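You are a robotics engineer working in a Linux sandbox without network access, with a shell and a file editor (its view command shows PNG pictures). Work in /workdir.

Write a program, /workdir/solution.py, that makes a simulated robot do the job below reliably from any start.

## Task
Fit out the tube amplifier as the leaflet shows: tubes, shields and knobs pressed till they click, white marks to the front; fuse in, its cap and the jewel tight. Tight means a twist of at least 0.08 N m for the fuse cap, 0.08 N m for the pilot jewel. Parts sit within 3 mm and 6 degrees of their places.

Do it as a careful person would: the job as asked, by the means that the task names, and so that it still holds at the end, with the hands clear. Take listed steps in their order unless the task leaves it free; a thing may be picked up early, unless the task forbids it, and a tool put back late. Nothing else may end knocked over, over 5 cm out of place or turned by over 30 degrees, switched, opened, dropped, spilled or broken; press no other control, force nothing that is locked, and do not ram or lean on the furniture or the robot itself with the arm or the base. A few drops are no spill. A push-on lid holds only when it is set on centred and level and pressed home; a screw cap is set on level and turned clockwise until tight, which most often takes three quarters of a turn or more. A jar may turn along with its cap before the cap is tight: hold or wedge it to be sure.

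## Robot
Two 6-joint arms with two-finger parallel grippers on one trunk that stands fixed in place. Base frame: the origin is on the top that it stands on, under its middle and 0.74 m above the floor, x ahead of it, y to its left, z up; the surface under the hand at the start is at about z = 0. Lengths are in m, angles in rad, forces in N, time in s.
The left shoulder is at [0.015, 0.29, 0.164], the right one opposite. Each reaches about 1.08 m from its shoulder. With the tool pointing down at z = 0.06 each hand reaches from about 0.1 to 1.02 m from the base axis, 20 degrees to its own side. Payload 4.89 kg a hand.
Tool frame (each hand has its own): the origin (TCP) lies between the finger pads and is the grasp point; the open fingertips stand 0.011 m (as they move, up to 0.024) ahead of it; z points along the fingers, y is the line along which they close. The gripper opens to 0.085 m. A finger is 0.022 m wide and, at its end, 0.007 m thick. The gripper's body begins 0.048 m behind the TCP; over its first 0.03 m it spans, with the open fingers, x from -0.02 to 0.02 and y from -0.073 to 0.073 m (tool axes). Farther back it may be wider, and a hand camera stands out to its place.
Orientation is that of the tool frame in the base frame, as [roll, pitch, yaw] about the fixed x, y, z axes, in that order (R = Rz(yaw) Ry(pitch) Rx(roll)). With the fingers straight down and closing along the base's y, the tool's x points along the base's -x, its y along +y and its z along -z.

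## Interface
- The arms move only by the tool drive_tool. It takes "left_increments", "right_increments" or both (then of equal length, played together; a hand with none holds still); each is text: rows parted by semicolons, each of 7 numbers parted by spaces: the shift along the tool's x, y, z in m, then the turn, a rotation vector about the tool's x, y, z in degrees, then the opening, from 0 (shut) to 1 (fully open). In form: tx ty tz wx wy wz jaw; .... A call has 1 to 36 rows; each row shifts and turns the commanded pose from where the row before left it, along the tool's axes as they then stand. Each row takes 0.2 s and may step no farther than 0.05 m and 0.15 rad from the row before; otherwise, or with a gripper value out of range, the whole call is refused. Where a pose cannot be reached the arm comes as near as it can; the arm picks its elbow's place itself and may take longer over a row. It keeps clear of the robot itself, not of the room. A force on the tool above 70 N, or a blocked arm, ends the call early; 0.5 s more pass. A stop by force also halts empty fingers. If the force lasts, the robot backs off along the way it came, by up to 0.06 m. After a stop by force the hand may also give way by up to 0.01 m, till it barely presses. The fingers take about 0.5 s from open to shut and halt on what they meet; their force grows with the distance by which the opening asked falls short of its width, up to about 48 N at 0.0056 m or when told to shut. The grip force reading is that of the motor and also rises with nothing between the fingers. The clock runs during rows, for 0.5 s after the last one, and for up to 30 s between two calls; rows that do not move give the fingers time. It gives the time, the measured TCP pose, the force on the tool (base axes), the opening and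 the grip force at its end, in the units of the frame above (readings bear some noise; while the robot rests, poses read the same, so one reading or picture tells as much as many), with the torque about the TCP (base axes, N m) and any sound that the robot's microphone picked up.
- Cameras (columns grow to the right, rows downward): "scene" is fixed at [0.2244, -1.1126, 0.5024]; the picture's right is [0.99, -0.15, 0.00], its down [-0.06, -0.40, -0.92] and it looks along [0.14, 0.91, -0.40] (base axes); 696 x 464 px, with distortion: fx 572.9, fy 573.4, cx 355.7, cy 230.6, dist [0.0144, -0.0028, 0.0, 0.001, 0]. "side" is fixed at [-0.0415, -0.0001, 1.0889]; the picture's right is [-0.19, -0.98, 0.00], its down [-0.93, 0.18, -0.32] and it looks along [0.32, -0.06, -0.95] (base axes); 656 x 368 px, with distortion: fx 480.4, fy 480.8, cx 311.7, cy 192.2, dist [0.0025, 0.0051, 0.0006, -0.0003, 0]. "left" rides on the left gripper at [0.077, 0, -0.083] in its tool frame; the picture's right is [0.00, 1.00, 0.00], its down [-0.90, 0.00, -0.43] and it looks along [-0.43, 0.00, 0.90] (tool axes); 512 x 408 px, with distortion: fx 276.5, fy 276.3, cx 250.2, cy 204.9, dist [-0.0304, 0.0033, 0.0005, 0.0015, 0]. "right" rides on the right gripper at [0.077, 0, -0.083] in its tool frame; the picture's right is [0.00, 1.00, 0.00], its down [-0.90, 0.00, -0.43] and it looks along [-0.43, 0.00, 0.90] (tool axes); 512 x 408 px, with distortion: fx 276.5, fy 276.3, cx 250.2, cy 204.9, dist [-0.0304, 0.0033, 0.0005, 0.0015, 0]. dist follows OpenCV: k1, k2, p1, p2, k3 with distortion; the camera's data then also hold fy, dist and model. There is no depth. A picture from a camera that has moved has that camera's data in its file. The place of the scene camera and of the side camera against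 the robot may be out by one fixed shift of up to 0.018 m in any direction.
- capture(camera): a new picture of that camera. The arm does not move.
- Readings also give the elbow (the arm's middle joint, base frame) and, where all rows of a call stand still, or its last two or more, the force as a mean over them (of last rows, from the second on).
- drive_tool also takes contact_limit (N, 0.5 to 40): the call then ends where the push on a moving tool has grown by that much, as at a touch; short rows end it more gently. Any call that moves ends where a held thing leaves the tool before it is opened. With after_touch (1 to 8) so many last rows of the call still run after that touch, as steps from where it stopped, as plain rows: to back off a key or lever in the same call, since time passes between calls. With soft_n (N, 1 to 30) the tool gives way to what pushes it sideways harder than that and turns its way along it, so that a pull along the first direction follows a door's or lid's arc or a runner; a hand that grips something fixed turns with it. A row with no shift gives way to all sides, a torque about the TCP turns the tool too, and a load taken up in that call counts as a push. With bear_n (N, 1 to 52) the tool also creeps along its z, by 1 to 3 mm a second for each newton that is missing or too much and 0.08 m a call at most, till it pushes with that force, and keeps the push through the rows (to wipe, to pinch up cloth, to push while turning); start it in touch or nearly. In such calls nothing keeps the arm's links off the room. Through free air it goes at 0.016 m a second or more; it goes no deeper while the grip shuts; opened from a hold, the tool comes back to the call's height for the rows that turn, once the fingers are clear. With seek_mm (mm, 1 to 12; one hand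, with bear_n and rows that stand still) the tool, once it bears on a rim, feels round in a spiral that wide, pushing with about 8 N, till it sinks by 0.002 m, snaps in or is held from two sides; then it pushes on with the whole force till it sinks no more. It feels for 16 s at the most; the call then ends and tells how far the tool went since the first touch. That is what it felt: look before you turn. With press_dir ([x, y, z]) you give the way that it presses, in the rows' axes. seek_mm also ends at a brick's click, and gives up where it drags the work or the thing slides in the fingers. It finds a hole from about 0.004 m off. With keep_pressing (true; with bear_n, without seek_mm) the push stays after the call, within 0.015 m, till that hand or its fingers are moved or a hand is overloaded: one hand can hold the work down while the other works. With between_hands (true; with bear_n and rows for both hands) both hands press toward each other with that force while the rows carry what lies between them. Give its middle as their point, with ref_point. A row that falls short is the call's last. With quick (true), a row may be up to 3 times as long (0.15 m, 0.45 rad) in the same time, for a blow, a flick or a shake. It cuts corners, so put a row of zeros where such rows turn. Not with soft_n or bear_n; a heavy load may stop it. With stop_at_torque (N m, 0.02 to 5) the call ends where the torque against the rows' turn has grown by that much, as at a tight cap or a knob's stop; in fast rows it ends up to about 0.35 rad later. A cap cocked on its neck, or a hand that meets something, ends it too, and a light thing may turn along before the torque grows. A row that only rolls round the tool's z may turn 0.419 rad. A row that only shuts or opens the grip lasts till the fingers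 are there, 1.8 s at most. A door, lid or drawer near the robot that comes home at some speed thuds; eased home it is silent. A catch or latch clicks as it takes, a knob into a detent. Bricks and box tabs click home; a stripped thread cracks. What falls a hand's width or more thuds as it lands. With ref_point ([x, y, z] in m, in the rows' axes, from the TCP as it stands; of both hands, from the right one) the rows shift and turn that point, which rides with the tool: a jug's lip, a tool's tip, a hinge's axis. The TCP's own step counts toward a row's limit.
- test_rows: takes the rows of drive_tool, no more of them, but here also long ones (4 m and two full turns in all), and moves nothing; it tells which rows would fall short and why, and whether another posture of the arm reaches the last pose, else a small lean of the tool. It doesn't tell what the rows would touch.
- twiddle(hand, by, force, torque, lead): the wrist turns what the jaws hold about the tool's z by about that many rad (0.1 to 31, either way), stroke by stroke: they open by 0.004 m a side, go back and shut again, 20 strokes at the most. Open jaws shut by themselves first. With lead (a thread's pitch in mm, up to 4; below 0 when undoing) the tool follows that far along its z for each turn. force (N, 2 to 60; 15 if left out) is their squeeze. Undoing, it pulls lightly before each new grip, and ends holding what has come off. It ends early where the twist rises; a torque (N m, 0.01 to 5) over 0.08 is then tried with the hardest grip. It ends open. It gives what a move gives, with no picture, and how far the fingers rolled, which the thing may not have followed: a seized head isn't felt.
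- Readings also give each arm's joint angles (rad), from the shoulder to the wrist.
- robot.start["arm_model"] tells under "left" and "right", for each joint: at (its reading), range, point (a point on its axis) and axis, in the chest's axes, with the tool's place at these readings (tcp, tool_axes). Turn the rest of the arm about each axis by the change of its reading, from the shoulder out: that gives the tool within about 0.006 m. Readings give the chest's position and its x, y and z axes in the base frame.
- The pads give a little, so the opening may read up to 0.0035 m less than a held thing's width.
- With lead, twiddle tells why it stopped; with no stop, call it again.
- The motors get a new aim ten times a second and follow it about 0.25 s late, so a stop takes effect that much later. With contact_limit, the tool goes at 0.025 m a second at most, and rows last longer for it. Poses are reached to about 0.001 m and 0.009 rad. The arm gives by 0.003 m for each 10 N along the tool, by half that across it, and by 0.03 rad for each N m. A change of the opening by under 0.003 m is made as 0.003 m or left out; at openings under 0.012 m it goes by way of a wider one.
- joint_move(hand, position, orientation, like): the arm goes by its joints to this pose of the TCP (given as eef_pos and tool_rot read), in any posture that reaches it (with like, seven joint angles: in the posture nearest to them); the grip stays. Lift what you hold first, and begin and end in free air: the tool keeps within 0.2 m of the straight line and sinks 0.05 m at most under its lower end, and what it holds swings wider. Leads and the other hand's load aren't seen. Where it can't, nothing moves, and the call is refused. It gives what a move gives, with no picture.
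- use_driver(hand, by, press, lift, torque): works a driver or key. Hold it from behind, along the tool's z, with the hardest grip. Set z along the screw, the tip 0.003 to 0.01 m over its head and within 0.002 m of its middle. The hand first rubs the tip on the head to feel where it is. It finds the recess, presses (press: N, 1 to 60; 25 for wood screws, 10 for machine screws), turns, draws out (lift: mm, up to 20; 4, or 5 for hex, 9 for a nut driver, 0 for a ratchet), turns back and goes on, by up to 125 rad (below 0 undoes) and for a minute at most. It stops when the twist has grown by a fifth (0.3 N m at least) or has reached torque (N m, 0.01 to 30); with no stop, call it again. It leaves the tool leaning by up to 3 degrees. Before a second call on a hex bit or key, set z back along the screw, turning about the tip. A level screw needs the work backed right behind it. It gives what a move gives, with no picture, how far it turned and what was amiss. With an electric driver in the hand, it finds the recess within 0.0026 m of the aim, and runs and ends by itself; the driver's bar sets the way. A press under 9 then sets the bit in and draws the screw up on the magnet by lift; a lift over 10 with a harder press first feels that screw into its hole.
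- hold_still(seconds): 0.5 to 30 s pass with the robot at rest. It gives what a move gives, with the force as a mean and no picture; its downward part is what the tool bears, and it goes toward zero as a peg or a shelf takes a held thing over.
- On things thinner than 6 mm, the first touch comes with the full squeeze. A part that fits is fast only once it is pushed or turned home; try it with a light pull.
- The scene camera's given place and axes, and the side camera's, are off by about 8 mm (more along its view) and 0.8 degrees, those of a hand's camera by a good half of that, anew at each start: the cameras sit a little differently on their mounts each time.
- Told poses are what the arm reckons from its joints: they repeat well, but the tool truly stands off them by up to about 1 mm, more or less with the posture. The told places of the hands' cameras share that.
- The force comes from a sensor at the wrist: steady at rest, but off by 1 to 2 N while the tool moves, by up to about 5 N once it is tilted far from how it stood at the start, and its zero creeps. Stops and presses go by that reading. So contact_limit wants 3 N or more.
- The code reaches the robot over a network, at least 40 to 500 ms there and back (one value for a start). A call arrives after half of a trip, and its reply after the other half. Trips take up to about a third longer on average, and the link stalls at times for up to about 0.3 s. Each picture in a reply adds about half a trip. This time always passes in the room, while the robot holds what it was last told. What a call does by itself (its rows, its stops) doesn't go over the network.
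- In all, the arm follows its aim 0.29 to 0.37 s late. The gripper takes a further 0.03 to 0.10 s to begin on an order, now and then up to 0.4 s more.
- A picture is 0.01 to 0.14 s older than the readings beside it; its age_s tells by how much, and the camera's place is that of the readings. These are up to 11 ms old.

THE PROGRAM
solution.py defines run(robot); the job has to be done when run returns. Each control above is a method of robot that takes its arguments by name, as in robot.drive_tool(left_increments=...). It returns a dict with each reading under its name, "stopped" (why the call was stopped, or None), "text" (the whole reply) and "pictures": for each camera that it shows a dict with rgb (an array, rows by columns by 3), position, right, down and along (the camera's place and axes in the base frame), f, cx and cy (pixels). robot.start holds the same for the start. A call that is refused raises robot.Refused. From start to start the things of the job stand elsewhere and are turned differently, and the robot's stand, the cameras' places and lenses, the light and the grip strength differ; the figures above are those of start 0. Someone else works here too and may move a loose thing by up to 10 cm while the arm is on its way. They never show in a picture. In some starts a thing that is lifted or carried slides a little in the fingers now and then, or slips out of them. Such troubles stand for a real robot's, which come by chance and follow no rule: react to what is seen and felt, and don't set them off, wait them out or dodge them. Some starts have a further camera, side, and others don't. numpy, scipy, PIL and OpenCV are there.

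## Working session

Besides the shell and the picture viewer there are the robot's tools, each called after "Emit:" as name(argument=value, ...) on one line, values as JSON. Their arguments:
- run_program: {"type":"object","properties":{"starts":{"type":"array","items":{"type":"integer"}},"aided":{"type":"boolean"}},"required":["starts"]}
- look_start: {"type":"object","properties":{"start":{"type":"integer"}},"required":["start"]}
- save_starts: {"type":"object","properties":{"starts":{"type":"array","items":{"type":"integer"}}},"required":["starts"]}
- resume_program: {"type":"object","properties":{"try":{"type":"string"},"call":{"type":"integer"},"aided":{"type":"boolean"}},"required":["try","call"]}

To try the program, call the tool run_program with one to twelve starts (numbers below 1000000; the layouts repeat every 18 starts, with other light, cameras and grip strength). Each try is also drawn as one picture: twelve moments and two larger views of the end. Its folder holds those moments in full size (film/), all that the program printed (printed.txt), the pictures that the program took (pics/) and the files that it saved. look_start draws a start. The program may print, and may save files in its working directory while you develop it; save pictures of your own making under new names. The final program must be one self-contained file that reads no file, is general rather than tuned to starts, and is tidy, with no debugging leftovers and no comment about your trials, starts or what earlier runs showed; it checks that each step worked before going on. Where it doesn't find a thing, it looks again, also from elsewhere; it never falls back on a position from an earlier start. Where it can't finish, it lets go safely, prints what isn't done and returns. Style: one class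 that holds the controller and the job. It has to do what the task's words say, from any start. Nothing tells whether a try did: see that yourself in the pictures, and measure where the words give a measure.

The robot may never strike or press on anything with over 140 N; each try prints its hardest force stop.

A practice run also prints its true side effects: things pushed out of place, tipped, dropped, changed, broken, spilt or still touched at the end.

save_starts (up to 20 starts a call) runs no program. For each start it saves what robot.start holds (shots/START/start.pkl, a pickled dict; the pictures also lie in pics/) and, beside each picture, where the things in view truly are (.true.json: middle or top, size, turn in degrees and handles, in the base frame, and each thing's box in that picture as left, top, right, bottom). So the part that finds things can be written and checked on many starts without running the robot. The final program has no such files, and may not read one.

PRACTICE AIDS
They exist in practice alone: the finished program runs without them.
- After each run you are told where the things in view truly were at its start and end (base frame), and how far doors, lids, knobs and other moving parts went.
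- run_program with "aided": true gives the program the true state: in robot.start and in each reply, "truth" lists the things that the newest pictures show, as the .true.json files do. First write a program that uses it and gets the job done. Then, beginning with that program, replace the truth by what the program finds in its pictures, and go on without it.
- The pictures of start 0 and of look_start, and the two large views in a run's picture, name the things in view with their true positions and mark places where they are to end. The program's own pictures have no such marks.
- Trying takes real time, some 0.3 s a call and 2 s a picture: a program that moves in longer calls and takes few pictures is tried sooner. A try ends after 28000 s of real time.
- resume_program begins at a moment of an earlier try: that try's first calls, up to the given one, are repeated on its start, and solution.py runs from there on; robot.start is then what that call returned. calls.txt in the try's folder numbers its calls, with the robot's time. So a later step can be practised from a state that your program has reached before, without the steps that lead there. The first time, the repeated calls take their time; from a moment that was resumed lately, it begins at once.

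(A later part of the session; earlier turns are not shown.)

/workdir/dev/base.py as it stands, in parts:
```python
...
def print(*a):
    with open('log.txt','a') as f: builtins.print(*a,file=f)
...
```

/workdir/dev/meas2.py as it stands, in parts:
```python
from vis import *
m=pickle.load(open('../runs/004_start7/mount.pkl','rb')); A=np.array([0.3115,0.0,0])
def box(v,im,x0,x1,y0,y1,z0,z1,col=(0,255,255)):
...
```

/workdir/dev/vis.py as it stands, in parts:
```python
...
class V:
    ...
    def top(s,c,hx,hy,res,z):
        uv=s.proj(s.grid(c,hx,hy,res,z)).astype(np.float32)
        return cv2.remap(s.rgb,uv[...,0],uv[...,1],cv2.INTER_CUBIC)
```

View /tmp/m.png

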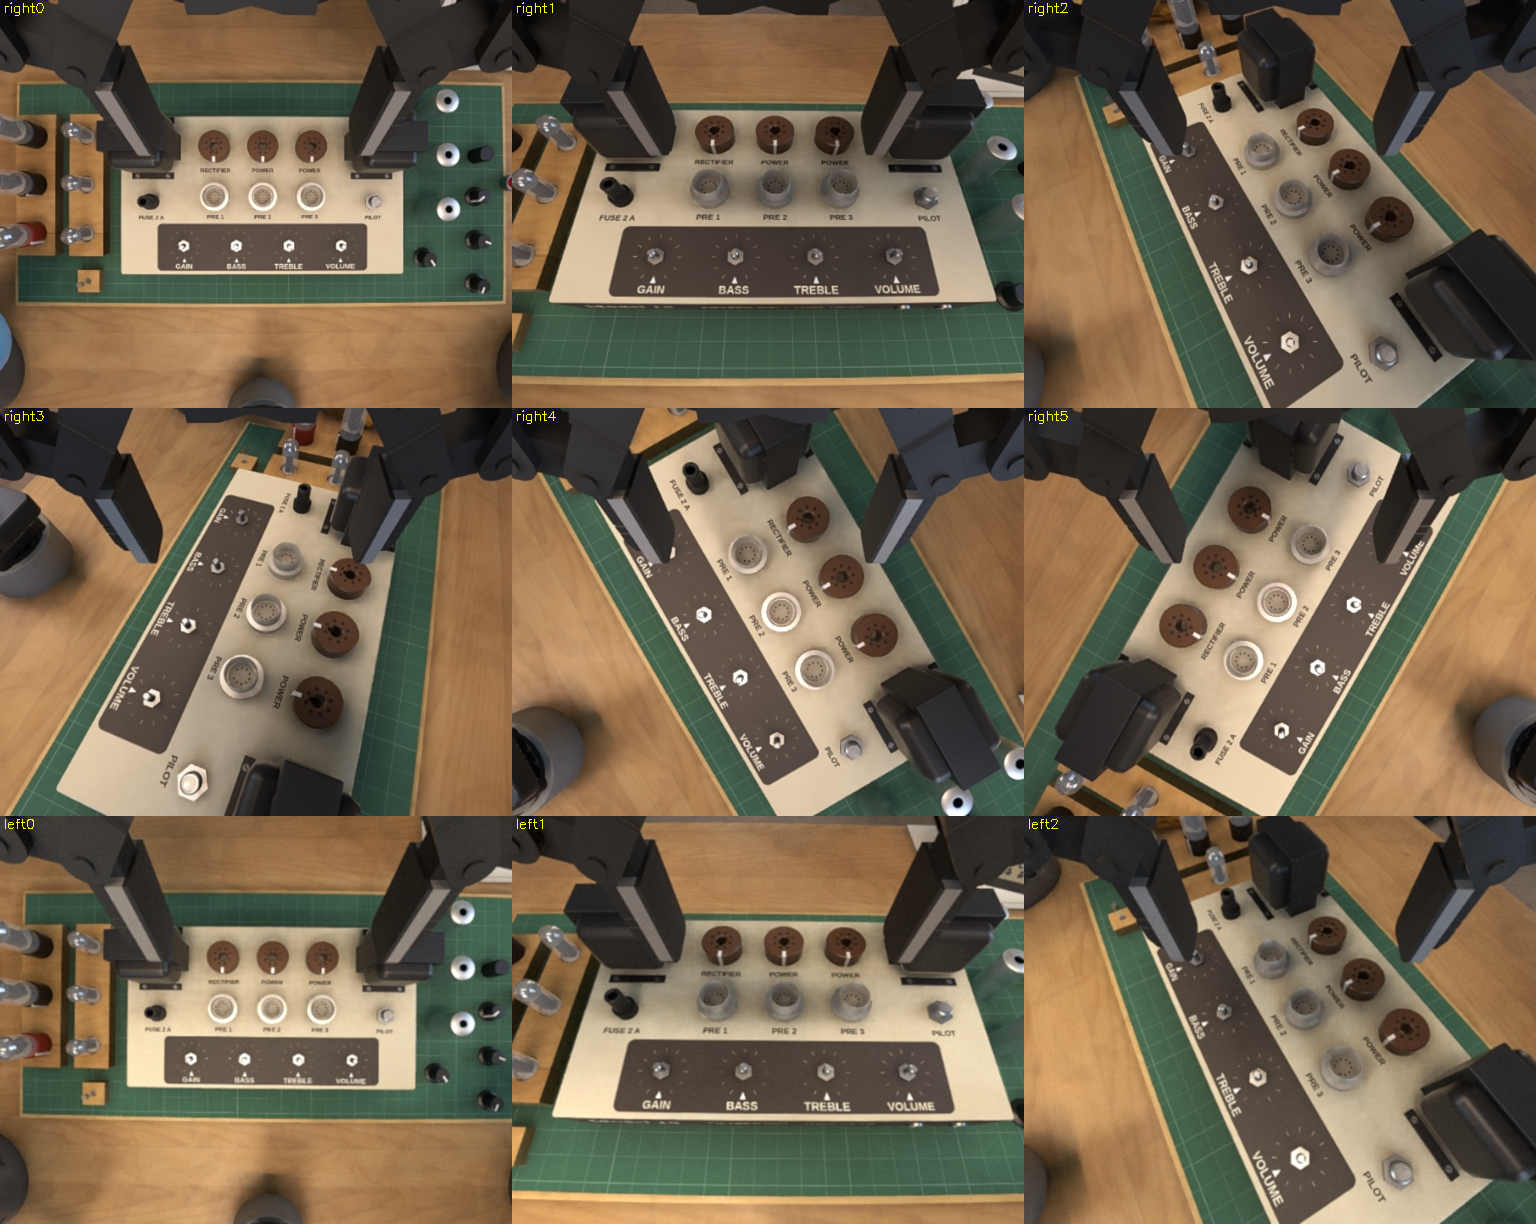

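```bash
cd /workdir; python - <<'E'
import pickle,json,numpy as np
for k in (0,1,5,12,15):
    s=pickle.load(open(f'shots/{k}/start.pkl','rb'))
    am=s['arm_model']['left']
    if k==0: print({a:(b if a!='joints' else b[:2]) for a,b in am.items()} if isinstance(am,dict) else am); print([x for x in s if x not in('pictures',)])
    print(k,s['left_eef_pos'],s['left_tool_rot'],s['right_eef_pos'],s['right_tool_rot'],s['chest position'],s['pictures']['scene']['position'],s['pictures']['left']['f'],s['pictures']['left']['rgb'].shape)
t=json.load(open('shots/15/pics/000_side.true.json'))
for x in (t if isinstance(t,list) else t['things']):
    if x['name'] in('tube shield','pilot jewel','fuse cap','amplifier leaflet'): print(x)
E
cat dev/e12.py | head -50
```

```text
{'at': [0.33475, 0.17575, 0.00017, 1.42227, 1.5989, 1.57045, 0.3351], 'range': [[-2.96706, 2.96706], [-1.65806, 1.95477], [0.0, 0.0], [0.03491, 2.86234], [-1.15192, 4.76475], [-2.96706, 2.96706], [-3.05433, 3.05433]], 'point': [[0.06, 0.42, 0.0], [0.0147, 0.2897, 0.0], [0.0147, 0.2897, 0.0], [0.1279, 0.389, 0.4185], [0.498, 0.2603, 0.4078], [0.4563, 0.1403, 0.4078], [0.5508, 0.1074, 0.3079]], 'axis': [[0.0, 0.0, -1.0], [0.3285, 0.9445, 0.0], [0.0, 0.0, 0.0], [0.3285, 0.9445, 0.0], [-0.3285, -0.9445, 0.0], [0.9445, -0.3285, 0.0009], [-0.0007, 0.0007, 1.0]], 'slides': [False, False, False, False, False, False, False], 'tcp': [0.5509, 0.1073, 0.1659], 'tool_axes': [[-1.0, -0.0003, -0.0007], [-0.0003, 1.0, -0.0007], [0.0007, -0.0007, -1.0]]}
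['stopped', 'text', 'time_s', 'left_eef_pos', 'left_tool_rot', 'left_contact_force', 'left_wrist_torque', 'left_opening', 'left_gripper_force', 'left_joint angles', 'left_elbow', 'right_eef_pos', 'right_tool_rot', 'right_contact_force', 'right_wrist_torque', 'right_opening', 'right_gripper_force', 'right_joint angles', 'right_elbow', 'chest position', 'chest axes', 'arm_model']
0 [0.5508, 0.1072, 0.33] [-3.142, 0.0, -3.141] [0.4807, -0.3801, 0.2982] [-3.138, 0.002, 3.142] [0.0, 0.0, 0.1639] [ 0.2244 -1.1126  0.5024] 276.5 (408, 512, 3)
1 [0.4925, 0.2688, 0.3888] [3.141, 0.0, -3.141] [0.5296, -0.1851, 0.3554] [-3.142, 0.0, -3.142] [-0.0, 0.0001, 0.164] [ 0.1797 -1.0156  0.4544] 276.5 (408, 512, 3)
5 [0.5614, 0.2627, 0.3436] [3.141, 0.0, -3.14] [0.5649, -0.1988, 0.3442] [3.142, 0.0, -3.142] [-0.0002, 0.0, 0.164] [ 0.0482 -0.9566  0.5494] 276.5 (408, 512, 3)
12 [0.5029, 0.4455, 0.2896] [-3.14, 0.0, 3.141] [0.56, -0.0335, 0.3302] [-3.14, 0.0, -3.14] [0.0001, -0.0001, 0.1639] [ 0.1075 -0.9194  0.3962] 276.5 (408, 512, 3)
15 [0.4884, 0.4377, 0.317] [3.14, 0.002, -3.142] [0.556, -0.0748, 0.3148] [3.142, 0.0, 3.141] [0.0001, 0.0002, 0.1639] [ 0.1914 -0.8883  0.5476] 276.5 (408, 512, 3)
{'name': 'tube shield', 'centre': [0.475, -0.125, 0.04], 'size': [0.03, 0.03, 0.055], 'yaw': -90.0, 'tilt': 0, 'foot_top_z': [0.012, 0.067], 'box': [376, 144, 391, 164]}
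{'name': 'tube shield', 'centre': [0.412, -0.138, 0.027], 'size': [0.03, 0.03, 0.055], 'yaw': -86.0, 'tilt': 90, 'foot_top_z': [0.012, 0.042], 'box': [381, 170, 407, 187]}
{'name': 'tube shield', 'centre': [0.329, -0.136, 0.027], 'size': [0.03, 0.03, 0.055], 'yaw': 89.0, 'tilt': 90, 'foot_top_z': [0.012, 0.042], 'box': [388, 203, 415, 218]}
{'name': 'fuse cap', 'centre': [0.437, -0.228, 0.025], 'size': [0.021, 0.021, 0.025], 'yaw': -67.0, 'tilt': 0, 'foot_top_z': [0.012, 0.037], 'box': [422, 158, 433, 170]}
{'name': 'pilot jewel', 'centre': [0.388, -0.296, 0.01], 'size': [0.022, 0.021, 0.022], 'yaw': 80.0, 'tilt': 90, 'foot_top_z': [-0.004, 0.025], 'box': [453, 174, 463, 185]}
{'name': 'amplifier leaflet', 'centre': [0.635, -0.29, 0.133], 'size': [0.42, 0.193, 0.265], 'yaw': -90.0, 'tilt': 0, 'foot_top_z': [0.0, 0.265], 'box': [345, 4, 534, 140]}
def run(robot):
    b=B(robot); T0=robot.start['truth']
    o=np.array([t for t in T0 if t['name']=='rectifier tube'][0]['centre'])*[1,1,0]
    A=o+[0.05,-0.305,0]; Z=0.22; print('o',o,list(robot.start['pictures']))
    def near(name,c):
        ts=[t for t in b.last['truth'] if t['name']==name]
        return min(ts,key=lambda t:np.linalg.norm(np.subtract(t['centre'],c))) if ts else None
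    def park(h):
        sg=1 if h=='left' else -1; p,R=b.pose(h); b.drive(h,b.rows(h,[([p[0],p[1],0.38],DOWN,1),([0.45,sg*0.62,0.38],DOWN,1)]))
    park('left'); park('right'); h='left'; R=DOWN
    jobs=[('power tube',o+[.065,0,.06],.035,.03),('power tube',o+[.13,0,.06],.035,.03)]+[('preamp tube',o+[.065*k,-.07,.04],.022,.021) for k in range(3)]
    def over(c,z,jaw=None):
        p,_=b.pose(h); return b.drive(h,b.rows(h,[([p[0],p[1],Z],None,None),([c[0],c[1],Z],R,jaw),([c[0],c[1],z],R,None)]))
    n=0; bad=set()
    for rep in range(6):
      for j,(name,c,dz,w) in enumerate(jobs):
        if j in bad: continue
        over(c,c[2]+dz+0.05,(w+0.02)/0.085); b.go(h,c+[0,0,dz],R,step=0.012); b.still(h,1,0); p0=b.pose(h)[0]; w0=b.last[h+'_opening']
        if w0<w-0.004:
            b.say(h,' MISSED '+name); b.still(h,2,0.6); b.go(h,c+[0,0,0.15],R); b.cap(h,'missed%d'%n); print([(t['name'],t['centre'],t['tilt']) for t in b.last['truth']]); bad.add(j); continue
        b.cap(h); t0=near(name,c); n+=1; lost=False
        for tag,q in (('up',None),('out',A+[0,-0.05,0]),('back',c)):
            r=b.go(h,c+[0,0,dz+0.035],R,step=0.01) if q is None else over(q,Z)
            if r['stopped'] or b.last[h+'_opening']<w-0.004:
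                b.say(h,' STOP %d '%n+name+' '+tag); print([l for l in r['text'].split('\n') if not l.startswith(('left_','right_','chest'))]); b.still(h,5); b.cap('scene','lost%d'%n); b.cap(h,'losth%d'%n)
                print([(t['name'],t['centre'],t['tilt']) for t in b.last['truth'] if t['name']==name]); lost=True; break
            if abs(b.last[h+'_opening']-w0)>0.00015: print('  opening',tag,w0,b.last[h+'_opening']); w0=b.last[h+'_opening']
        if lost: b.still(h,2,0.6); bad.add(j); continue
        b.cap(h); t=near(name,b.pose(h)[0]); d=(np.array(t['centre'])-b.pose(h)[0]-(np.array(t0['centre'])-p0))*1000
        if abs(d).max()>1.6 or abs(t['yaw']-t0['yaw'])>2 or t['tilt']>1: print(n,name,'t',b.last['time_s'],'shift',d.round(1),'yaw',t['yaw']-t0['yaw'],'tilt',t['tilt'])
        q=c-d/1000*(abs(d).max()>1.6)
        b.go(h,q+[0,0,dz+0.025],R,step=0.03); b.go(h,q+[0,0,dz-0.003],R,step=0.005,contact_limit=4); b.still(h,2,(w+0.012)/0.085); b.go(h,c+[0,0,dz+0.05],R)
    print('carries',n)
```

```bash
cd /workdir/dev; python - <<'E'
from vis import *
m=pickle.load(open('../runs/004_start7/mount.pkl','rb'))
v=V('../runs/004_start7/left0.pkl',m['left']); A=np.array([0.3115,0.0])
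im=v.top(A+[0,0.27],0.17,0.1,0.0004,0.028)[...,::-1].copy()
for y in np.arange(0.18,0.37,0.02):
    c=int((0.37-y)/0.0004); cv2.line(im,(c,0),(c,8),(0,255,255)); cv2.putText(im,'%d'%round(y*1000),(c-12,20),0,0.35,(0,255,255))
for x in np.arange(-0.16,0.17,0.02):
    r=int((0.17-x)/0.0004); cv2.line(im,(0,r),(8,r),(0,255,255)); cv2.putText(im,'%d'%round(x*1000),(10,r+4),0,0.35,(0,255,255))
v=V('../runs/004_start7/left11.pkl',m['left'])
im2=v.top(A,0.17,0.18,0.0004,0.066)[...,::-1].copy()
for y in np.arange(-0.18,0.18,0.02):
    c=int((0.18-y)/0.0004); cv2.line(im2,(c,0),(c,8),(0,255,255)); cv2.putText(im2,'%d'%round(y*1000),(c-12,20),0,0.35,(0,255,255))
cv2.imwrite('/tmp/m.png',np.hstack([im,im2]))
E
```

```text
(no output)
```

View /tmp/m.png

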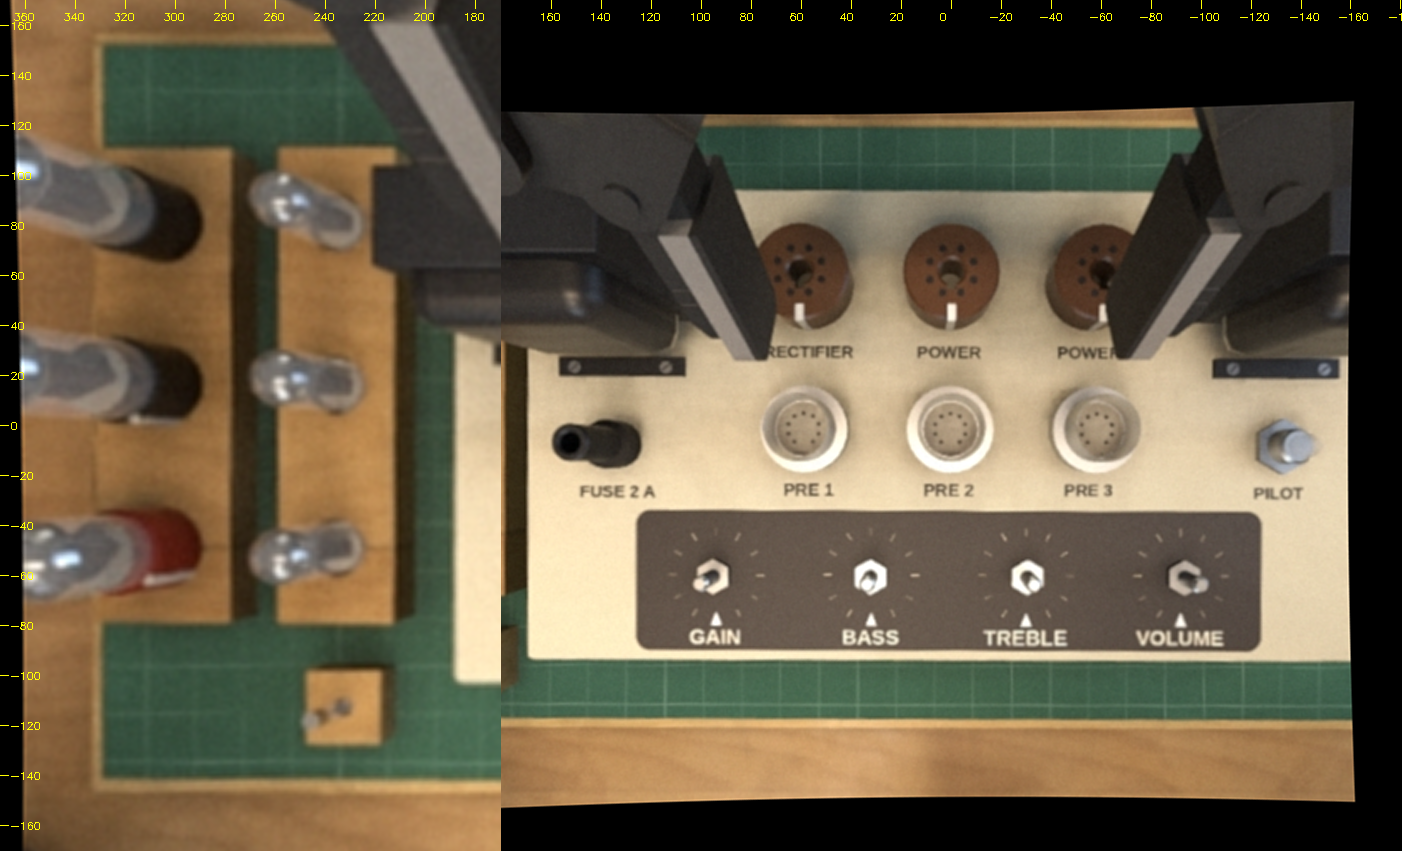

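```bash
mkdir -p /workdir/src && cd /workdir/src && cat > a_head.py <<'E'
"""Fit out a tube amplifier: tubes, shields, fuse, fuse cap, pilot jewel and knobs.

Lengths are in metres, angles in degrees and forces in newtons. A hand's pose is a point, a yaw
and a tilt: at yaw 0 and tilt 0 the fingers point down and the camera is on the robot's side,
and a positive tilt lifts the camera over the fingers. The amplifier's own frame has its origin
under the middle of the chassis, x toward its back and y toward the tube racks.
"""
from itertools import product
from types import SimpleNamespace as Record

import cv2
import numpy as np
from scipy.optimize import least_squares
from scipy.spatial.transform import Rotation

UP = np.array([0.0, 0.0, 1.0])

# The robot.
SIDES = {"left": 1, "right": -1}
SPAN = 0.085
TIP = 0.024
LENS = np.array([0.077, 0.0, -0.083])
SIGHT = np.array([-0.43, 0.0, 0.903])
PLUMB_TILT = 25.4
UPPER_ARM, FOREARM, ARM_OFFSET, WRIST_LINK, WRIST_BACK = 0.425, 0.392, 0.134, 0.1, 0.242
SWING_RADIUS = 0.34
CRUISE = 0.125

# The amplifier and the board that it stands on.
MAT, DECK = 0.012, 0.066
BLOCKS = [  # x from, x to, y from, y to, top
    (-0.158, 0.162, -0.348, 0.348, MAT),
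    (-0.080, 0.111, 0.212, 0.333, 0.028),
    (-0.130, -0.098, 0.217, 0.250, 0.026),
    (-0.095, 0.095, -0.170, 0.170, DECK),
    (0.026, 0.086, 0.104, 0.160, 0.122),
    (0.026, 0.086, -0.160, -0.104, 0.122),
    (0.040, 0.072, 0.098, 0.166, 0.128),
    (0.040, 0.072, -0.166, -0.098, 0.128),
]
PANEL = (-0.090, -0.0345, -0.125, 0.125)
OCTALS = [(0.056, y) for y in (0.056, 0.0, -0.056)]
NOVALS = [(-0.002, y) for y in (0.056, 0.0, -0.056)]
SHAFTS = [(-0.060, y) for y in (0.093, 0.031, -0.031, -0.093)]
HOLDER, PILOT = (-0.008, 0.132), (-0.008, -0.132)
POSTS = (  # place, radius, top
    [(place, 0.018, 0.080) for place in OCTALS]
    + [(place, 0.016, 0.085) for place in NOVALS]
    + [(place, 0.004, 0.080) for place in SHAFTS]
    + [(HOLDER, 0.009, 0.091), (PILOT, 0.009, 0.083)]
)

# The height map of the bench: its corner, its cell and its size in cells.
CORNER, CELL, CELLS = np.array([-0.1, -0.9]), 0.002, (500, 900)

# The parts: radius and length, the width that the fingers meet, the height of the grip over the
# foot, and the height of the foot when the part is home.
KINDS = {
    "rectifier": Record(radius=0.0165, length=0.076, width=0.029, grip=0.066, home=0.067),
    "power tube": Record(radius=0.0165, length=0.092, width=0.030, grip=0.081, home=0.067),
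    "preamp tube": Record(radius=0.0105, length=0.056, width=0.021, grip=0.050, home=0.068),
    "shield": Record(radius=0.015, length=0.055, width=0.030, grip=0.056, home=0.074),
    "fuse": Record(radius=0.003, length=0.032, width=0.0065, grip=0.049, home=0.074),
    "fuse cap": Record(radius=0.0105, length=0.025, width=0.021, grip=0.032, home=0.087),
    "jewel": Record(radius=0.0105, length=0.022, width=0.021, grip=0.027, home=0.072),
    "knob": Record(radius=0.014, length=0.019, width=0.021, grip=0.029, home=0.0695),
}


def spin(angle):
    """The turn about the vertical."""
    return Rotation.from_euler("z", angle, degrees=True).as_matrix()


def frame(yaw, tilt):
    """The tool's axes, as columns."""
    turn = Rotation.from_euler("ZY", [yaw, tilt], degrees=True).as_matrix()
    return turn * [-1, 1, -1]


def wrap(angle):
    return (angle + 180) % 360 - 180


def bearing(vector):
    return np.degrees(np.arctan2(vector[1], vector[0]))


def level(angle):
    """The level unit vector with this bearing."""
    return spin(angle)[:, 0]


def pose(point, yaw=0.0, tilt=0.0):
    return Record(point=np.array(point, float), yaw=float(yaw), tilt=float(tilt))


def hand_boxes(opening):
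    """The hand as boxes in the tool's frame, each a low and a high corner."""
    half = opening / 2
    tip = np.sqrt(0.0575**2 - (half - 0.0055) ** 2) - 0.033
    widest = np.interp(opening, [0, 0.034, SPAN], [0.063, 0.069, 0.073])
    finger = [
        ((-0.011, half, tip - 0.007), (0.011, half + 0.007, tip)),
        ((-0.011, half, tip - 0.040), (0.011, half + 0.0135, tip - 0.007)),
        ((-0.015, half, -0.060), (0.015, min(half + 0.029, widest), tip - 0.040)),
    ]
    boxes = finger + [((a[0], -b[1], a[2]), (b[0], -a[1], b[2])) for a, b in finger]
    return boxes + [
        ((-0.019, -widest, -0.104), (0.019, widest, -0.048)),
        ((-0.0375, -0.0375, -0.150), (0.0375, 0.0375, -0.100)),
        ((0.030, -0.013, -0.116), (0.099, 0.013, -0.083)),
        ((-0.057, -0.020, -0.124), (-0.035, 0.020, -0.087)),
    ]


def hand_cloud(opening):
    """Points on the hand's surface, in the tool's frame."""
    cloud = []
    for low, high in hand_boxes(opening):
        ticks = [np.linspace(a, b, int(np.ceil((b - a) / 0.005)) + 1) for a, b in zip(low, high)]
        points = np.stack(np.meshgrid(*ticks), -1).reshape(-1, 3)
        cloud.append(points[((points == low) | (points == high)).any(1)])
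    return np.concatenate(cloud)


def sample(image, pixels, outside=0.0):
    """The image's values at these pixels (column, row), of any leading shape."""
    flat = np.asarray(pixels, np.float32).reshape(-1, 2)
    padded = np.zeros((-(-len(flat) // 512) * 512, 2), np.float32)
    padded[: len(flat)] = flat
    values = cv2.remap(image, padded.reshape(-1, 512, 2), None, cv2.INTER_LINEAR,
                       borderValue=(outside,) * 4)
    values = values.reshape((-1,) + image.shape[2:])[: len(flat)]
    return values.reshape(np.shape(pixels)[:-1] + image.shape[2:])


def disc(radius):
    """A round kernel of this radius in cells."""
    size = 2 * int(round(radius)) + 1
    return cv2.getStructuringElement(cv2.MORPH_ELLIPSE, (size, size))


class Fitter:
    """The controller of the two arms, and the job."""

    def __init__(self, robot):
        self.robot = robot
        self.readings = dict(robot.start)
        self.sounds = ""
        chest = np.array(robot.start["chest position"])
        self.bases = {hand: chest + robot.start["arm_model"][hand]["point"][0] for hand in SIDES}
        self.aims = {hand: self.measured(hand) for hand in SIDES}
        self.jaws = {hand: min(self.opening(hand), SPAN) for hand in SIDES}
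        self.held = {hand: None for hand in SIDES}
        self.mounts = {hand: np.zeros(6) for hand in SIDES}
        self.amp = None
        self.clutter = np.zeros(CELLS, np.float32)
        self.parts = []

E
cat > b_motion.py <<'E'
    # ---- Readings and moves

    def note(self, reply):
        """Keep a reply's readings and sounds."""
        self.readings.update(reply)
        self.sounds += "".join(line for line in reply["text"].splitlines() if "heard" in line)
        return reply

    def measured(self, hand):
        axes = Rotation.from_euler("xyz", self.readings[hand + "_tool_rot"]).as_matrix()
        return np.array(self.readings[hand + "_eef_pos"], float), axes

    def opening(self, hand):
        return self.readings[hand + "_opening"]

    def force(self, hand):
        return np.array(self.readings[hand + "_contact_force"], float)

    def where(self, hand):
        """The pose that the hand was last told."""
        point, axes = self.aims[hand]
        yaw = bearing(axes[:, 1]) - 90
        return pose(point, yaw, np.degrees(np.arctan2(-axes[:, 2] @ level(yaw), -axes[2, 2])))

    def rows(self, hand, poses, step=0.04, turn=8.0):
        """The rows through these poses, each with the aim that it leaves."""
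        point, axes = self.aims[hand]
        rows = []
        for goal in poses:
            shift = goal.point - point
            twist = Rotation.from_matrix(axes.T @ frame(goal.yaw, goal.tilt)).as_rotvec()
            need = max(np.linalg.norm(shift) / step, np.degrees(np.linalg.norm(twist)) / turn)
            count = max(1, int(np.ceil(need - 1e-6)))
            for _ in range(count):
                row = [*axes.T @ shift / count, *np.degrees(twist) / count]
                point = point + shift / count
                axes = axes @ Rotation.from_rotvec(twist / count).as_matrix()
                rows.append((row, (point, axes)))
        return rows

    def script(self, hand, rows):
        jaw = min(self.jaws[hand] / SPAN, 1.0)
        text = "; ".join(" ".join(f"{value:.6f}" for value in (*row, jaw)) for row, _ in rows)
        return {hand + "_increments": text}

    def play(self, hand, rows, **options):
        """Run rows; return why they were stopped, if they were."""
        for first in range(0, len(rows), 36):
            batch = rows[first : first + 36]
            reply = self.note(self.robot.drive_tool(**self.script(hand, batch), **options))
            self.aims[hand] = batch[-1][1]
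            point, axes = self.measured(hand)
            lag = Rotation.from_matrix(axes.T @ self.aims[hand][1]).magnitude()
            astray = np.linalg.norm(point - self.aims[hand][0]) > 0.003 or lag > 0.03
            if reply["stopped"] or astray or "bear_n" in options:
                self.aims[hand] = point, axes
            if reply["stopped"]:
                return reply["stopped"]
        return None

    def pause(self, hand, count=2, jaw=None, **options):
        """Stand still, perhaps while the fingers move or the tool bears on something."""
        if jaw is not None:
            self.jaws[hand] = jaw
        return self.play(hand, [([0.0] * 6, self.aims[hand])] * count, **options)

    def move(self, hand, poses, step=0.04):
        """Go through free air, and make sure that the hand gets there."""
        for _ in range(3):
            rows = self.rows(hand, poses, step)
            stopped = self.play(hand, rows + [([0.0] * 6, rows[-1][1])])
            if stopped:
                raise RuntimeError(f"a move was stopped: {stopped}")
            miss = np.linalg.norm(self.measured(hand)[0] - poses[-1].point)
            if miss < 0.003:
                return
            poses = poses[-1:]
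        raise RuntimeError("a pose is out of reach")

    def rise(self, hand, height, step=0.04):
        here = self.where(hand)
        self.move(hand, [pose(here.point + height * UP, here.yaw, here.tilt)], step)

    def posture(self, hand, goal):
        """The arm's pan, wrist roll and wrist joints at a pose, or None if it is beyond it."""
        axes = frame(goal.yaw, goal.tilt)
        wrist = goal.point - WRIST_BACK * axes[:, 2]
        out = wrist - self.bases[hand]
        radius = np.hypot(*out[:2])
        if radius < ARM_OFFSET + 0.05:
            return None
        pan = bearing(out) + SIDES[hand] * np.degrees(np.arcsin(ARM_OFFSET / radius))
        link = np.cross(level(pan + 90), axes[:, 2])
        link /= np.linalg.norm(link)
        inner = out + WRIST_LINK * link
        stretch = np.hypot(inner @ level(pan), inner[2])
        roll = np.degrees(np.arctan2(-np.cross(link, axes[:, 0]) @ axes[:, 2], link @ axes[:, 0]))
        if not 0.14 < stretch < UPPER_ARM + FOREARM - 0.015 or abs(roll) > 168:
            return None
        return Record(pan=pan, roll=roll, joints=np.array([wrist, wrist + WRIST_LINK * link]))

    def route(self, hand, goal, ground):
        """Poses up, out from the arm's base, round it, in and down to the goal; or None."""
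        base = self.bases[hand]
        ends = []
        for end in (self.where(hand), goal):
            posture = self.posture(hand, end)
            if posture is None and end is goal:
                return None
            out = end.point - base
            heading = bearing(out)
            near = heading if posture is None else posture.pan + posture.roll
            yaw = near + wrap(end.yaw - near)
            ends.append(np.array([np.hypot(*out[:2]), heading, end.point[2], yaw, end.tilt]))
        stages = ends
        if np.abs(ends[1] - ends[0])[[1, 3, 4]].max() > 30:
            wide = [np.maximum(end, [SWING_RADIUS, -999, -999, -999, -999]) for end in ends]
            stages = [ends[0], *wide, ends[1]]
        states = [stages[0]]
        for start, end in zip(stages, stages[1:]):
            count = int(np.ceil(np.linalg.norm((end - start) / [0.036, 4.5, 0.036, 8, 8])))
            states += list(np.linspace(start, end, count + 1)[1:])
        poses = [pose((base + r * level(a)) * [1, 1, 0] + z * UP, yaw, tilt)
                 for r, a, z, yaw, tilt in states]
        cloud = self.outline(hand)[::3]
        height = 0.0
        for step in poses:
            points = cloud @ frame(step.yaw, step.tilt).T + step.point * [1, 1, 0]
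            below = np.maximum(self.height_at(ground, points) + 0.02, CRUISE)
            height = max(height, (below - points[:, 2]).max())
        for step in poses:
            step.point[2] = max(step.point[2], height)
        if any(self.posture(hand, step) is None for step in poses[len(poses) // 2 :]):
            return None
        return poses + [goal]

    def in_reach(self, hand, poses):
        """Whether the robot finds every pose of a route in reach."""
        picks = sorted(set(np.linspace(0, len(poses) - 2, 20).round().astype(int))) + [-1]
        rows = self.rows(hand, [poses[index] for index in picks], step=1.0, turn=90.0)
        try:
            return "every row is in reach" in self.robot.test_rows(**self.script(hand, rows))["text"]
        except self.robot.Refused:
            return False

    def travel(self, hand, goal, jaw=None):
        """Go to a pose over everything on the bench; return False if there is no way to it."""
        if jaw is not None:
            self.jaws[hand] = jaw
        poses = self.route(hand, goal, cv2.dilate(self.ground(), disc(6)))
        if poses is None or not self.in_reach(hand, poses):
            return False
        self.move(hand, poses)
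        return True

    def park(self, hand):
        """Take a hand out of the other's way."""
        spot = np.array([0.45, 0.62 * SIDES[hand], 0.40])
        if np.linalg.norm(self.where(hand).point - spot) < 0.02:
            return
        if not self.travel(hand, pose(spot)):
            here = self.where(hand)
            self.move(hand, [pose([*here.point[:2], spot[2]], here.yaw, here.tilt), pose(spot)])

    def use(self, hand):
        """Make room for this hand."""
        for other in SIDES:
            if other != hand:
                self.park(other)

E
cat > c_space.py <<'E'
    # ---- Free space

    def on_amp(self, points, amp=None):
        """Points of the amplifier's frame in the base frame."""
        x, y, yaw = self.amp if amp is None else amp
        return np.asarray(points) @ spin(yaw).T + [x, y, 0.0]

    @staticmethod
    def height_at(ground, points):
        cells = np.clip(np.rint((points[..., :2] - CORNER) / CELL), 0, np.array(CELLS) - 1)
        return ground[cells[..., 0].astype(int), cells[..., 1].astype(int)]

    @staticmethod
    def raise_patch(ground, corners, top):
        """Raise the map to this height within the hull of these points."""
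        cells = np.rint((corners[:, 1::-1] - CORNER[::-1]) / CELL * 16).astype(np.int32)
        patch = np.zeros(CELLS, np.uint8)
        cv2.fillConvexPoly(patch, cv2.convexHull(cells), 1, shift=4)
        ground[(patch > 0) & (ground < top)] = top

    @staticmethod
    def shell(foot, axis, radius, length):
        """Points round the two ends of a cylinder."""
        across = np.linalg.svd(np.reshape(axis, (1, 3)))[2][1:]
        angles = np.linspace(0, 2 * np.pi, 24, endpoint=False)
        ring = radius * np.c_[np.cos(angles), np.sin(angles)] @ across
        return np.concatenate([foot + ring, foot + length * np.asarray(axis) + ring])

    def body(self, part):
        return self.shell(part.foot, part.axis, part.kind.radius, part.kind.length)

    def ground(self, without=None):
        """The height map of all that stands on the bench."""
        ground = self.clutter.copy()
        if self.amp is None:
            return ground
        for x0, x1, y0, y1, top in BLOCKS:
            self.raise_patch(ground, self.on_amp(list(product((x0, x1), (y0, y1), [0]))), top)
        for place, radius, top in POSTS:
            self.raise_patch(ground, self.shell(self.on_amp([*place, 0]), UP, radius, 0), top)
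        for part in self.parts:
            if part is not without and part.foot is not None:
                body = self.body(part)
                self.raise_patch(ground, body, body[:, 2].max())
        return ground

    def outline(self, hand):
        """Points on the hand and on what it holds, in the tool's frame."""
        hold = self.held[hand]
        if hold is None:
            return hand_cloud(self.jaws[hand])
        kind = hold.part.kind
        body = self.shell(hold.foot, hold.axis, kind.radius, kind.length)
        return np.concatenate([hand_cloud(kind.width), body])

    def headroom(self, hand, goal, cloud, ground):
        """How far the hand at this pose, and so on its way down to it, stays over the map."""
        posture = self.posture(hand, goal)
        if posture is None:
            return -1.0
        rim = self.shell(np.zeros(3), UP, 0.045, 0)[:24:3] - 0.045 * UP
        wrist = (posture.joints[:, None] + rim).reshape(-1, 3)
        points = np.concatenate([cloud @ frame(goal.yaw, goal.tilt).T + goal.point, wrist])
        return (points[:, 2] - self.height_at(ground, points)).min()

E
cat > d_amp.py <<'E'
    # ---- Cameras and the amplifier

    def look(self, hand):
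        """Take a picture with a hand's camera."""
        picture = self.note(self.robot.capture(camera=hand))["pictures"][hand]
        return self.view_of(hand, picture)

    def view_of(self, hand, picture):
        axes = np.array([picture["right"], picture["down"], picture["along"]], float).T
        view = Record(
            hand=hand,
            rgb=cv2.GaussianBlur(np.asarray(picture["rgb"], np.float32), (0, 0), 0.6),
            place=np.array(picture["position"], float),
            axes=Rotation.from_matrix(axes).as_matrix(),
            focus=np.array([picture["f"], picture.get("fy", picture["f"])]),
            middle=np.array([picture["cx"], picture["cy"]]),
            dist=picture.get("dist", [0.0] * 5),
        )
        view.grey = view.rgb.mean(2)
        view.open = self.unhidden(view)
        return view

    def eye(self, view, mount=None):
        """The camera's place and axes, with the error of its mount taken out."""
        mount = self.mounts[view.hand] if mount is None else mount
        turn = Rotation.from_rotvec(mount[3:]).as_matrix()
        return view.place + view.axes @ mount[:3], view.axes @ turn

    def project(self, view, points, mount=None):
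        place, axes = self.eye(view, mount)
        local = (np.asarray(points) - place) @ axes
        depth = np.maximum(local[..., 2], 0.005)
        x, y = local[..., 0] / depth, local[..., 1] / depth
        k1, k2, p1, p2 = view.dist[:4]
        square = np.minimum(x * x + y * y, 3.0)
        gain = 1 + k1 * square + k2 * square**2
        bent = [x * gain + 2 * p1 * x * y + p2 * (square + 2 * x * x),
                y * gain + 2 * p2 * x * y + p1 * (square + 2 * y * y)]
        return np.stack(bent, -1) * view.focus + view.middle

    def unhidden(self, view):
        """The share of each pixel that the hand and what it holds leave free."""
        point, axes = self.measured(view.hand)
        shapes = [np.array(list(product(*zip(low, high))))
                  for low, high in hand_boxes(self.opening(view.hand))[:7]]
        hold = self.held[view.hand]
        if hold is not None:
            kind = hold.part.kind
            shapes.append(self.shell(hold.foot, hold.axis, kind.radius, kind.length))
        hidden = np.zeros(view.grey.shape, np.uint8)
        for shape in shapes:
            shape[:, 2] = np.maximum(shape[:, 2], -0.085)
            pixels = np.clip(self.project(view, shape @ axes.T + point), -2000, 2000)
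            cv2.fillConvexPoly(hidden, cv2.convexHull(pixels.astype(np.int32)), 1)
        calibrated = self.mounts[view.hand].any()
        return 1 - cv2.dilate(hidden, disc(4 if calibrated else 18)).astype(np.float32)

    def view_from(self, hand, target, distance, yaw, tilt):
        """A picture of the target from this far away, or None if the hand cannot get there."""
        goal = pose(target - frame(yaw, tilt) @ (LENS + distance * SIGHT), yaw, tilt)
        if self.headroom(hand, goal, self.outline(hand), cv2.dilate(self.ground(), disc(5))) < 0.015:
            return None
        return self.look(hand) if self.travel(hand, goal) else None

    def in_sight(self, view, points, ground):
        """Which points the camera sees past the hand and past all that stands on the bench."""
        rays = self.eye(view)[0] - points
        steps = np.linspace(0.004, 0.11, 28)[:, None, None]
        probes = points + steps * rays / rays[:, 2:]
        clear = (probes[..., 2] > self.height_at(ground, probes)).all(0)
        return clear & (sample(view.open, self.project(view, points)) > 0.99)

    def spot_amp(self, view):
        """A rough place and turn of the amplifier in one picture, and how well it matches."""
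        pitch, reach, half = 0.004, 120, 55
        ticks = np.arange(-reach, reach + 1) * pitch
        middle = self.eye(view)[0]
        grid = np.stack([*np.meshgrid(ticks + middle[0], ticks + middle[1], indexing="ij"),
                         np.full((len(ticks),) * 2, DECK)], -1)
        pixels = self.project(view, grid)
        seen = sample(view.open, pixels)
        grey = sample(view.grey, pixels)
        grey = np.where(seen > 0.99, grey, np.median(grey[seen > 0.99])).astype(np.float32)
        x, y = np.meshgrid(*[np.arange(-half, half + 1) * pitch] * 2, indexing="ij")
        pattern = np.where((abs(x) < 0.095) & (abs(y) < 0.17), 1.0, -0.5)
        pattern[(x > PANEL[0]) & (x < PANEL[1]) & (abs(y) < PANEL[3])] = -1.0
        pattern[(x > 0.02) & (x < 0.095) & (abs(y) > 0.1) & (abs(y) < 0.17)] = -1.0
        pattern[(abs(x) > 0.12) | (abs(y) > 0.2)] = 0.0
        best = (-1.0, None)
        for yaw in range(-45, 46, 3):
            turn = cv2.getRotationMatrix2D((half, half), yaw, 1.0)
            turned = cv2.warpAffine(pattern.astype(np.float32), turn, pattern.shape)
            scores = cv2.matchTemplate(grey, turned, cv2.TM_CCOEFF_NORMED)
            row, column = np.unravel_index(scores.argmax(), scores.shape)
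            if scores[row, column] > best[0]:
                best = scores[row, column], np.array([*grid[row + half, column + half, :2], yaw])
        return best

    @staticmethod
    def deck_edges():
        """Points on the deck's dark-to-light edges, and the way to the light side at each."""
        x0, x1, y0, y1 = PANEL
        lines = [((x0, y0), (x0, y1), (-1, 0)), ((x1, y0), (x1, y1), (1, 0)),
                 ((x0, y0), (x1, y0), (0, -1)), ((x0, y1), (x1, y1), (0, 1)),
                 ((-0.095, -0.17), (-0.095, 0.17), (1, 0)), ((0.095, -0.095), (0.095, 0.095), (-1, 0)),
                 ((-0.095, -0.17), (0.02, -0.17), (0, 1)), ((-0.095, 0.17), (0.02, 0.17), (0, -1))]
        points, ways = [], []
        for start, end, way in lines:
            length = np.linalg.norm(np.subtract(end, start))
            for along in np.arange(0.009, length - 0.008, 0.004) / length:
                points.append([*np.add(start, along * np.subtract(end, start)), DECK])
                ways.append([*way, 0.0])
        return np.array(points), np.array(ways)

    def match_edges(self, view, ground, slack, window):
        """The deck's edges in a picture: points of the model, their pixels and the edges' normals."""
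        points, ways = self.deck_edges()
        seen = self.in_sight(view, self.on_amp(points), ground)
        points, ways = points[seen], ways[seen]
        if len(points) < 30:
            return points[:0], np.zeros((0, 2)), np.zeros((0, 2))
        pixels = self.project(view, self.on_amp(points))
        along = self.project(view, self.on_amp(points + 0.001 * np.cross(ways, UP))) - pixels
        normals = along[:, ::-1] * [1, -1] / np.linalg.norm(along, axis=1, keepdims=True)
        light = self.project(view, self.on_amp(points + 0.001 * ways)) - pixels
        normals *= np.sign((normals * light).sum(1, keepdims=True))

        def contrast(at, gap):
            bright = sample(view.grey, at + gap * normals)
            dark = sample(view.grey, at - gap * normals)
            return (bright - dark) / (bright + dark + 10), bright - dark

        shifts = np.array(list(product(range(-slack, slack + 1), repeat=2)))
        fits = np.clip(contrast(pixels + shifts[:, None], 1.5)[0], -0.3, 0.3).mean(1)
        pixels = pixels + shifts[fits.argmax()]
        offsets = np.arange(-window, window + 0.1, 0.25)
        steep = contrast(pixels + offsets[:, None, None] * normals, 1.0)[1]
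        peak = np.clip(steep.argmax(0), 2, len(offsets) - 3)
        before, top, after = (steep[peak + k, np.arange(len(peak))] for k in (-2, 0, 2))
        fine = 0.25 * (after - before) / np.maximum(2 * top - before - after, 1e-3)
        pixels = pixels + (offsets[peak] + np.clip(fine, -0.5, 0.5))[:, None] * normals
        good = (contrast(pixels, 2.0)[0] > 0.12) & (peak == steep.argmax(0))
        return points[good], pixels[good], normals[good]

    def fit_amp(self, views, slack, with_mount=False):
        """Fit the amplifier's place, and perhaps the camera's mount, to the deck's edges."""
        hand = views[0].hand
        before = self.amp, self.mounts[hand]
        scale = np.array([0.001, 0.001, 0.3] + [0.001] * 3 + [0.004] * 3)
        for reach, window in ((slack, 5), (2, 3), (0, 2)):
            ground = cv2.dilate(self.ground(), disc(1))
            matches = [self.match_edges(view, ground, reach, window) for view in views]
            start = np.r_[self.amp, self.mounts[hand]]

            def unpack(change):
                state = start + scale * np.r_[change, np.zeros(9 - len(change))]
                return state[:3], state[3:]

            def misses(change):
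                amp, mount = unpack(change)
                gaps = [((self.project(view, self.on_amp(points, amp), mount) - pixels) * normals).sum(1)
                        for view, (points, pixels, normals) in zip(views, matches)]
                return np.concatenate(gaps + [0.1 * change])

            fit = least_squares(misses, np.zeros(9 if with_mount else 3), loss="soft_l1", f_scale=0.4)
            self.amp, self.mounts[hand] = unpack(fit.x)
        close = np.abs(fit.fun[: -len(fit.x)]) < 1.0
        if close.sum() < 40 * len(views) or close.mean() < 0.7:
            self.amp, self.mounts[hand] = before
            return False
        return True

    def find_amp(self, hand):
        """Look down on the bench from one place after another until the amplifier is found."""
        for x, y in ((0.34, 0.0), (0.34, 0.2), (0.34, -0.2), (0.5, 0.0), (0.34, 0.4), (0.34, -0.4)):
            view = self.view_from(hand, np.array([x, y, 0.0]), 0.54, 0, PLUMB_TILT)
            if view is not None:
                score, self.amp = self.spot_amp(view)
                if score > 0.45 and self.fit_amp([view], 6):
                    return view
                self.amp = None
        raise RuntimeError("the amplifier was not found")

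    def calibrate(self, hand):
        """Find the error of a camera's mount from pictures of the deck taken from all round."""
        views = []
        for yaw, tilt, distance in ((75, 10, 0.24), (0, 25, 0.30), (-75, 10, 0.24), (0, -5, 0.21),
                                    (40, 25, 0.22), (-40, 0, 0.22)):
            view = self.view_from(hand, self.on_amp([-0.015, 0, DECK]), distance, self.amp[2] + yaw, tilt)
            if view is not None:
                views.append(view)
                if len(views) >= 4 and self.fit_amp(views, 20, with_mount=True):
                    return
        raise RuntimeError(f"the {hand} camera could not be calibrated")

E
cat > ../dev/harness.py <<'E'

import builtins, pickle, time, traceback
def log(*a):
    with open('log.txt','a') as f: builtins.print(*a,file=f)
NAMES={'rectifier':'rectifier tube','power tube':'power tube','preamp tube':'preamp tube','shield':'tube shield','fuse':'glass fuse','fuse cap':'fuse cap','jewel':'pilot jewel','knob':'amplifier knob'}
class Dev(Fitter):
    n=0; tag='v'; keep=True
    def view_of(s,hand,picture):
        v=super().view_of(hand,picture); s.n+=1; v.n=s.n
        if s.keep:
            pic=dict(picture); rgb=pic.pop('rgb'); name='v%03d_%s'%(s.n,s.tag); cv2.imwrite(name+'.png',rgb[...,::-1])
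            h=s.held[hand]
            pickle.dump(dict(pic=pic,hand=hand,read={k:x for k,x in s.readings.items() if k not in('pictures','arm_model')},mounts=dict(s.mounts),amp=s.amp,
                hold=None if h is None else dict(name=h.part.name,foot=h.foot,axis=h.axis),
                parts=[{k:x for k,x in vars(p).items() if k!='kind'} for p in s.parts]),open(name+'.pkl','wb'))
        return v
    def t(s): return round(s.readings['time_s'],1)
E
cat > ../dev/x1.py <<'E'
def run(robot):
    s=Dev(robot); T0=robot.start['truth']
    o=np.array([t for t in T0 if t['name']=='rectifier tube'][0]['centre'])*[1,1,0]; A=o+[0.05,-0.305,0]
    try:
        s.clutter[:]=0.27
        s.use('left'); s.tag='find'; s.find_amp('left'); s.clutter[:]=0; s.clutter[int((o[0]+.23+.1)/.002):,:int((o[1]-.48+.9)/.002)]=.27
        log('found',s.t(),((s.amp[:2]-A[:2])*1000).round(2),s.amp[2].round(2))
        for h in SIDES:
            s.use(h); s.tag='cal'; c=time.process_time(); s.calibrate(h)
            log(h,s.t(),((s.amp[:2]-A[:2])*1000).round(2),s.amp[2].round(2),(s.mounts[h][:3]*1000).round(1),np.degrees(s.mounts[h][3:]).round(2),'cpu',round(time.process_time()-c,1))
            s.tag='survey'
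            if h=='left': L=[([0.0,0.27,0.03],0.30,0,25.4),([0.02,0.27,0.03],0.24,-90,10),([-0.05,0.26,0.03],0.24,-130,15)]
            else: L=[([0.05,-0.29,0.0],0.40,0,25.4),([0.08,-0.30,0.0],0.28,0,25.4),([-0.03,-0.28,0.0],0.28,110,20),([0.09,-0.31,0.0],0.27,70,10),([0.09,-0.3,0.0],0.27,-60,15)]
            for c,d,yaw,tilt in L:
                v=s.view_from(h,s.on_amp(c),d,yaw,tilt); log('  survey',c,yaw,tilt,v is not None,s.t())
    except Exception: log(traceback.format_exc())
E
cat > ../dev/mk.sh <<'E'
#!/bin/sh
# mk.sh [experiment]: build solution.py
cd /workdir
cat src/[a-y]_*.py > dev/core.py
if [ -n "$1" ]; then cat dev/core.py dev/harness.py dev/$1.py > solution.py; else cat dev/core.py src/z_run.py > solution.py; fi
python -m py_compile solution.py
E
cd ..; sh dev/mk.sh x1; cat dev/lg.sh
```

```text
cat $(ls -d /workdir/runs/* | tail -1)/log.txt | sed 's/ T \[[^]]*\]//; s/\] \[[^]]*\] F/] F/; s/stopped in row//; s/([a-z]* hand): //; s/the [a-z]* tool went since the//; s/the force on the.*//' | cut -c1-200
```

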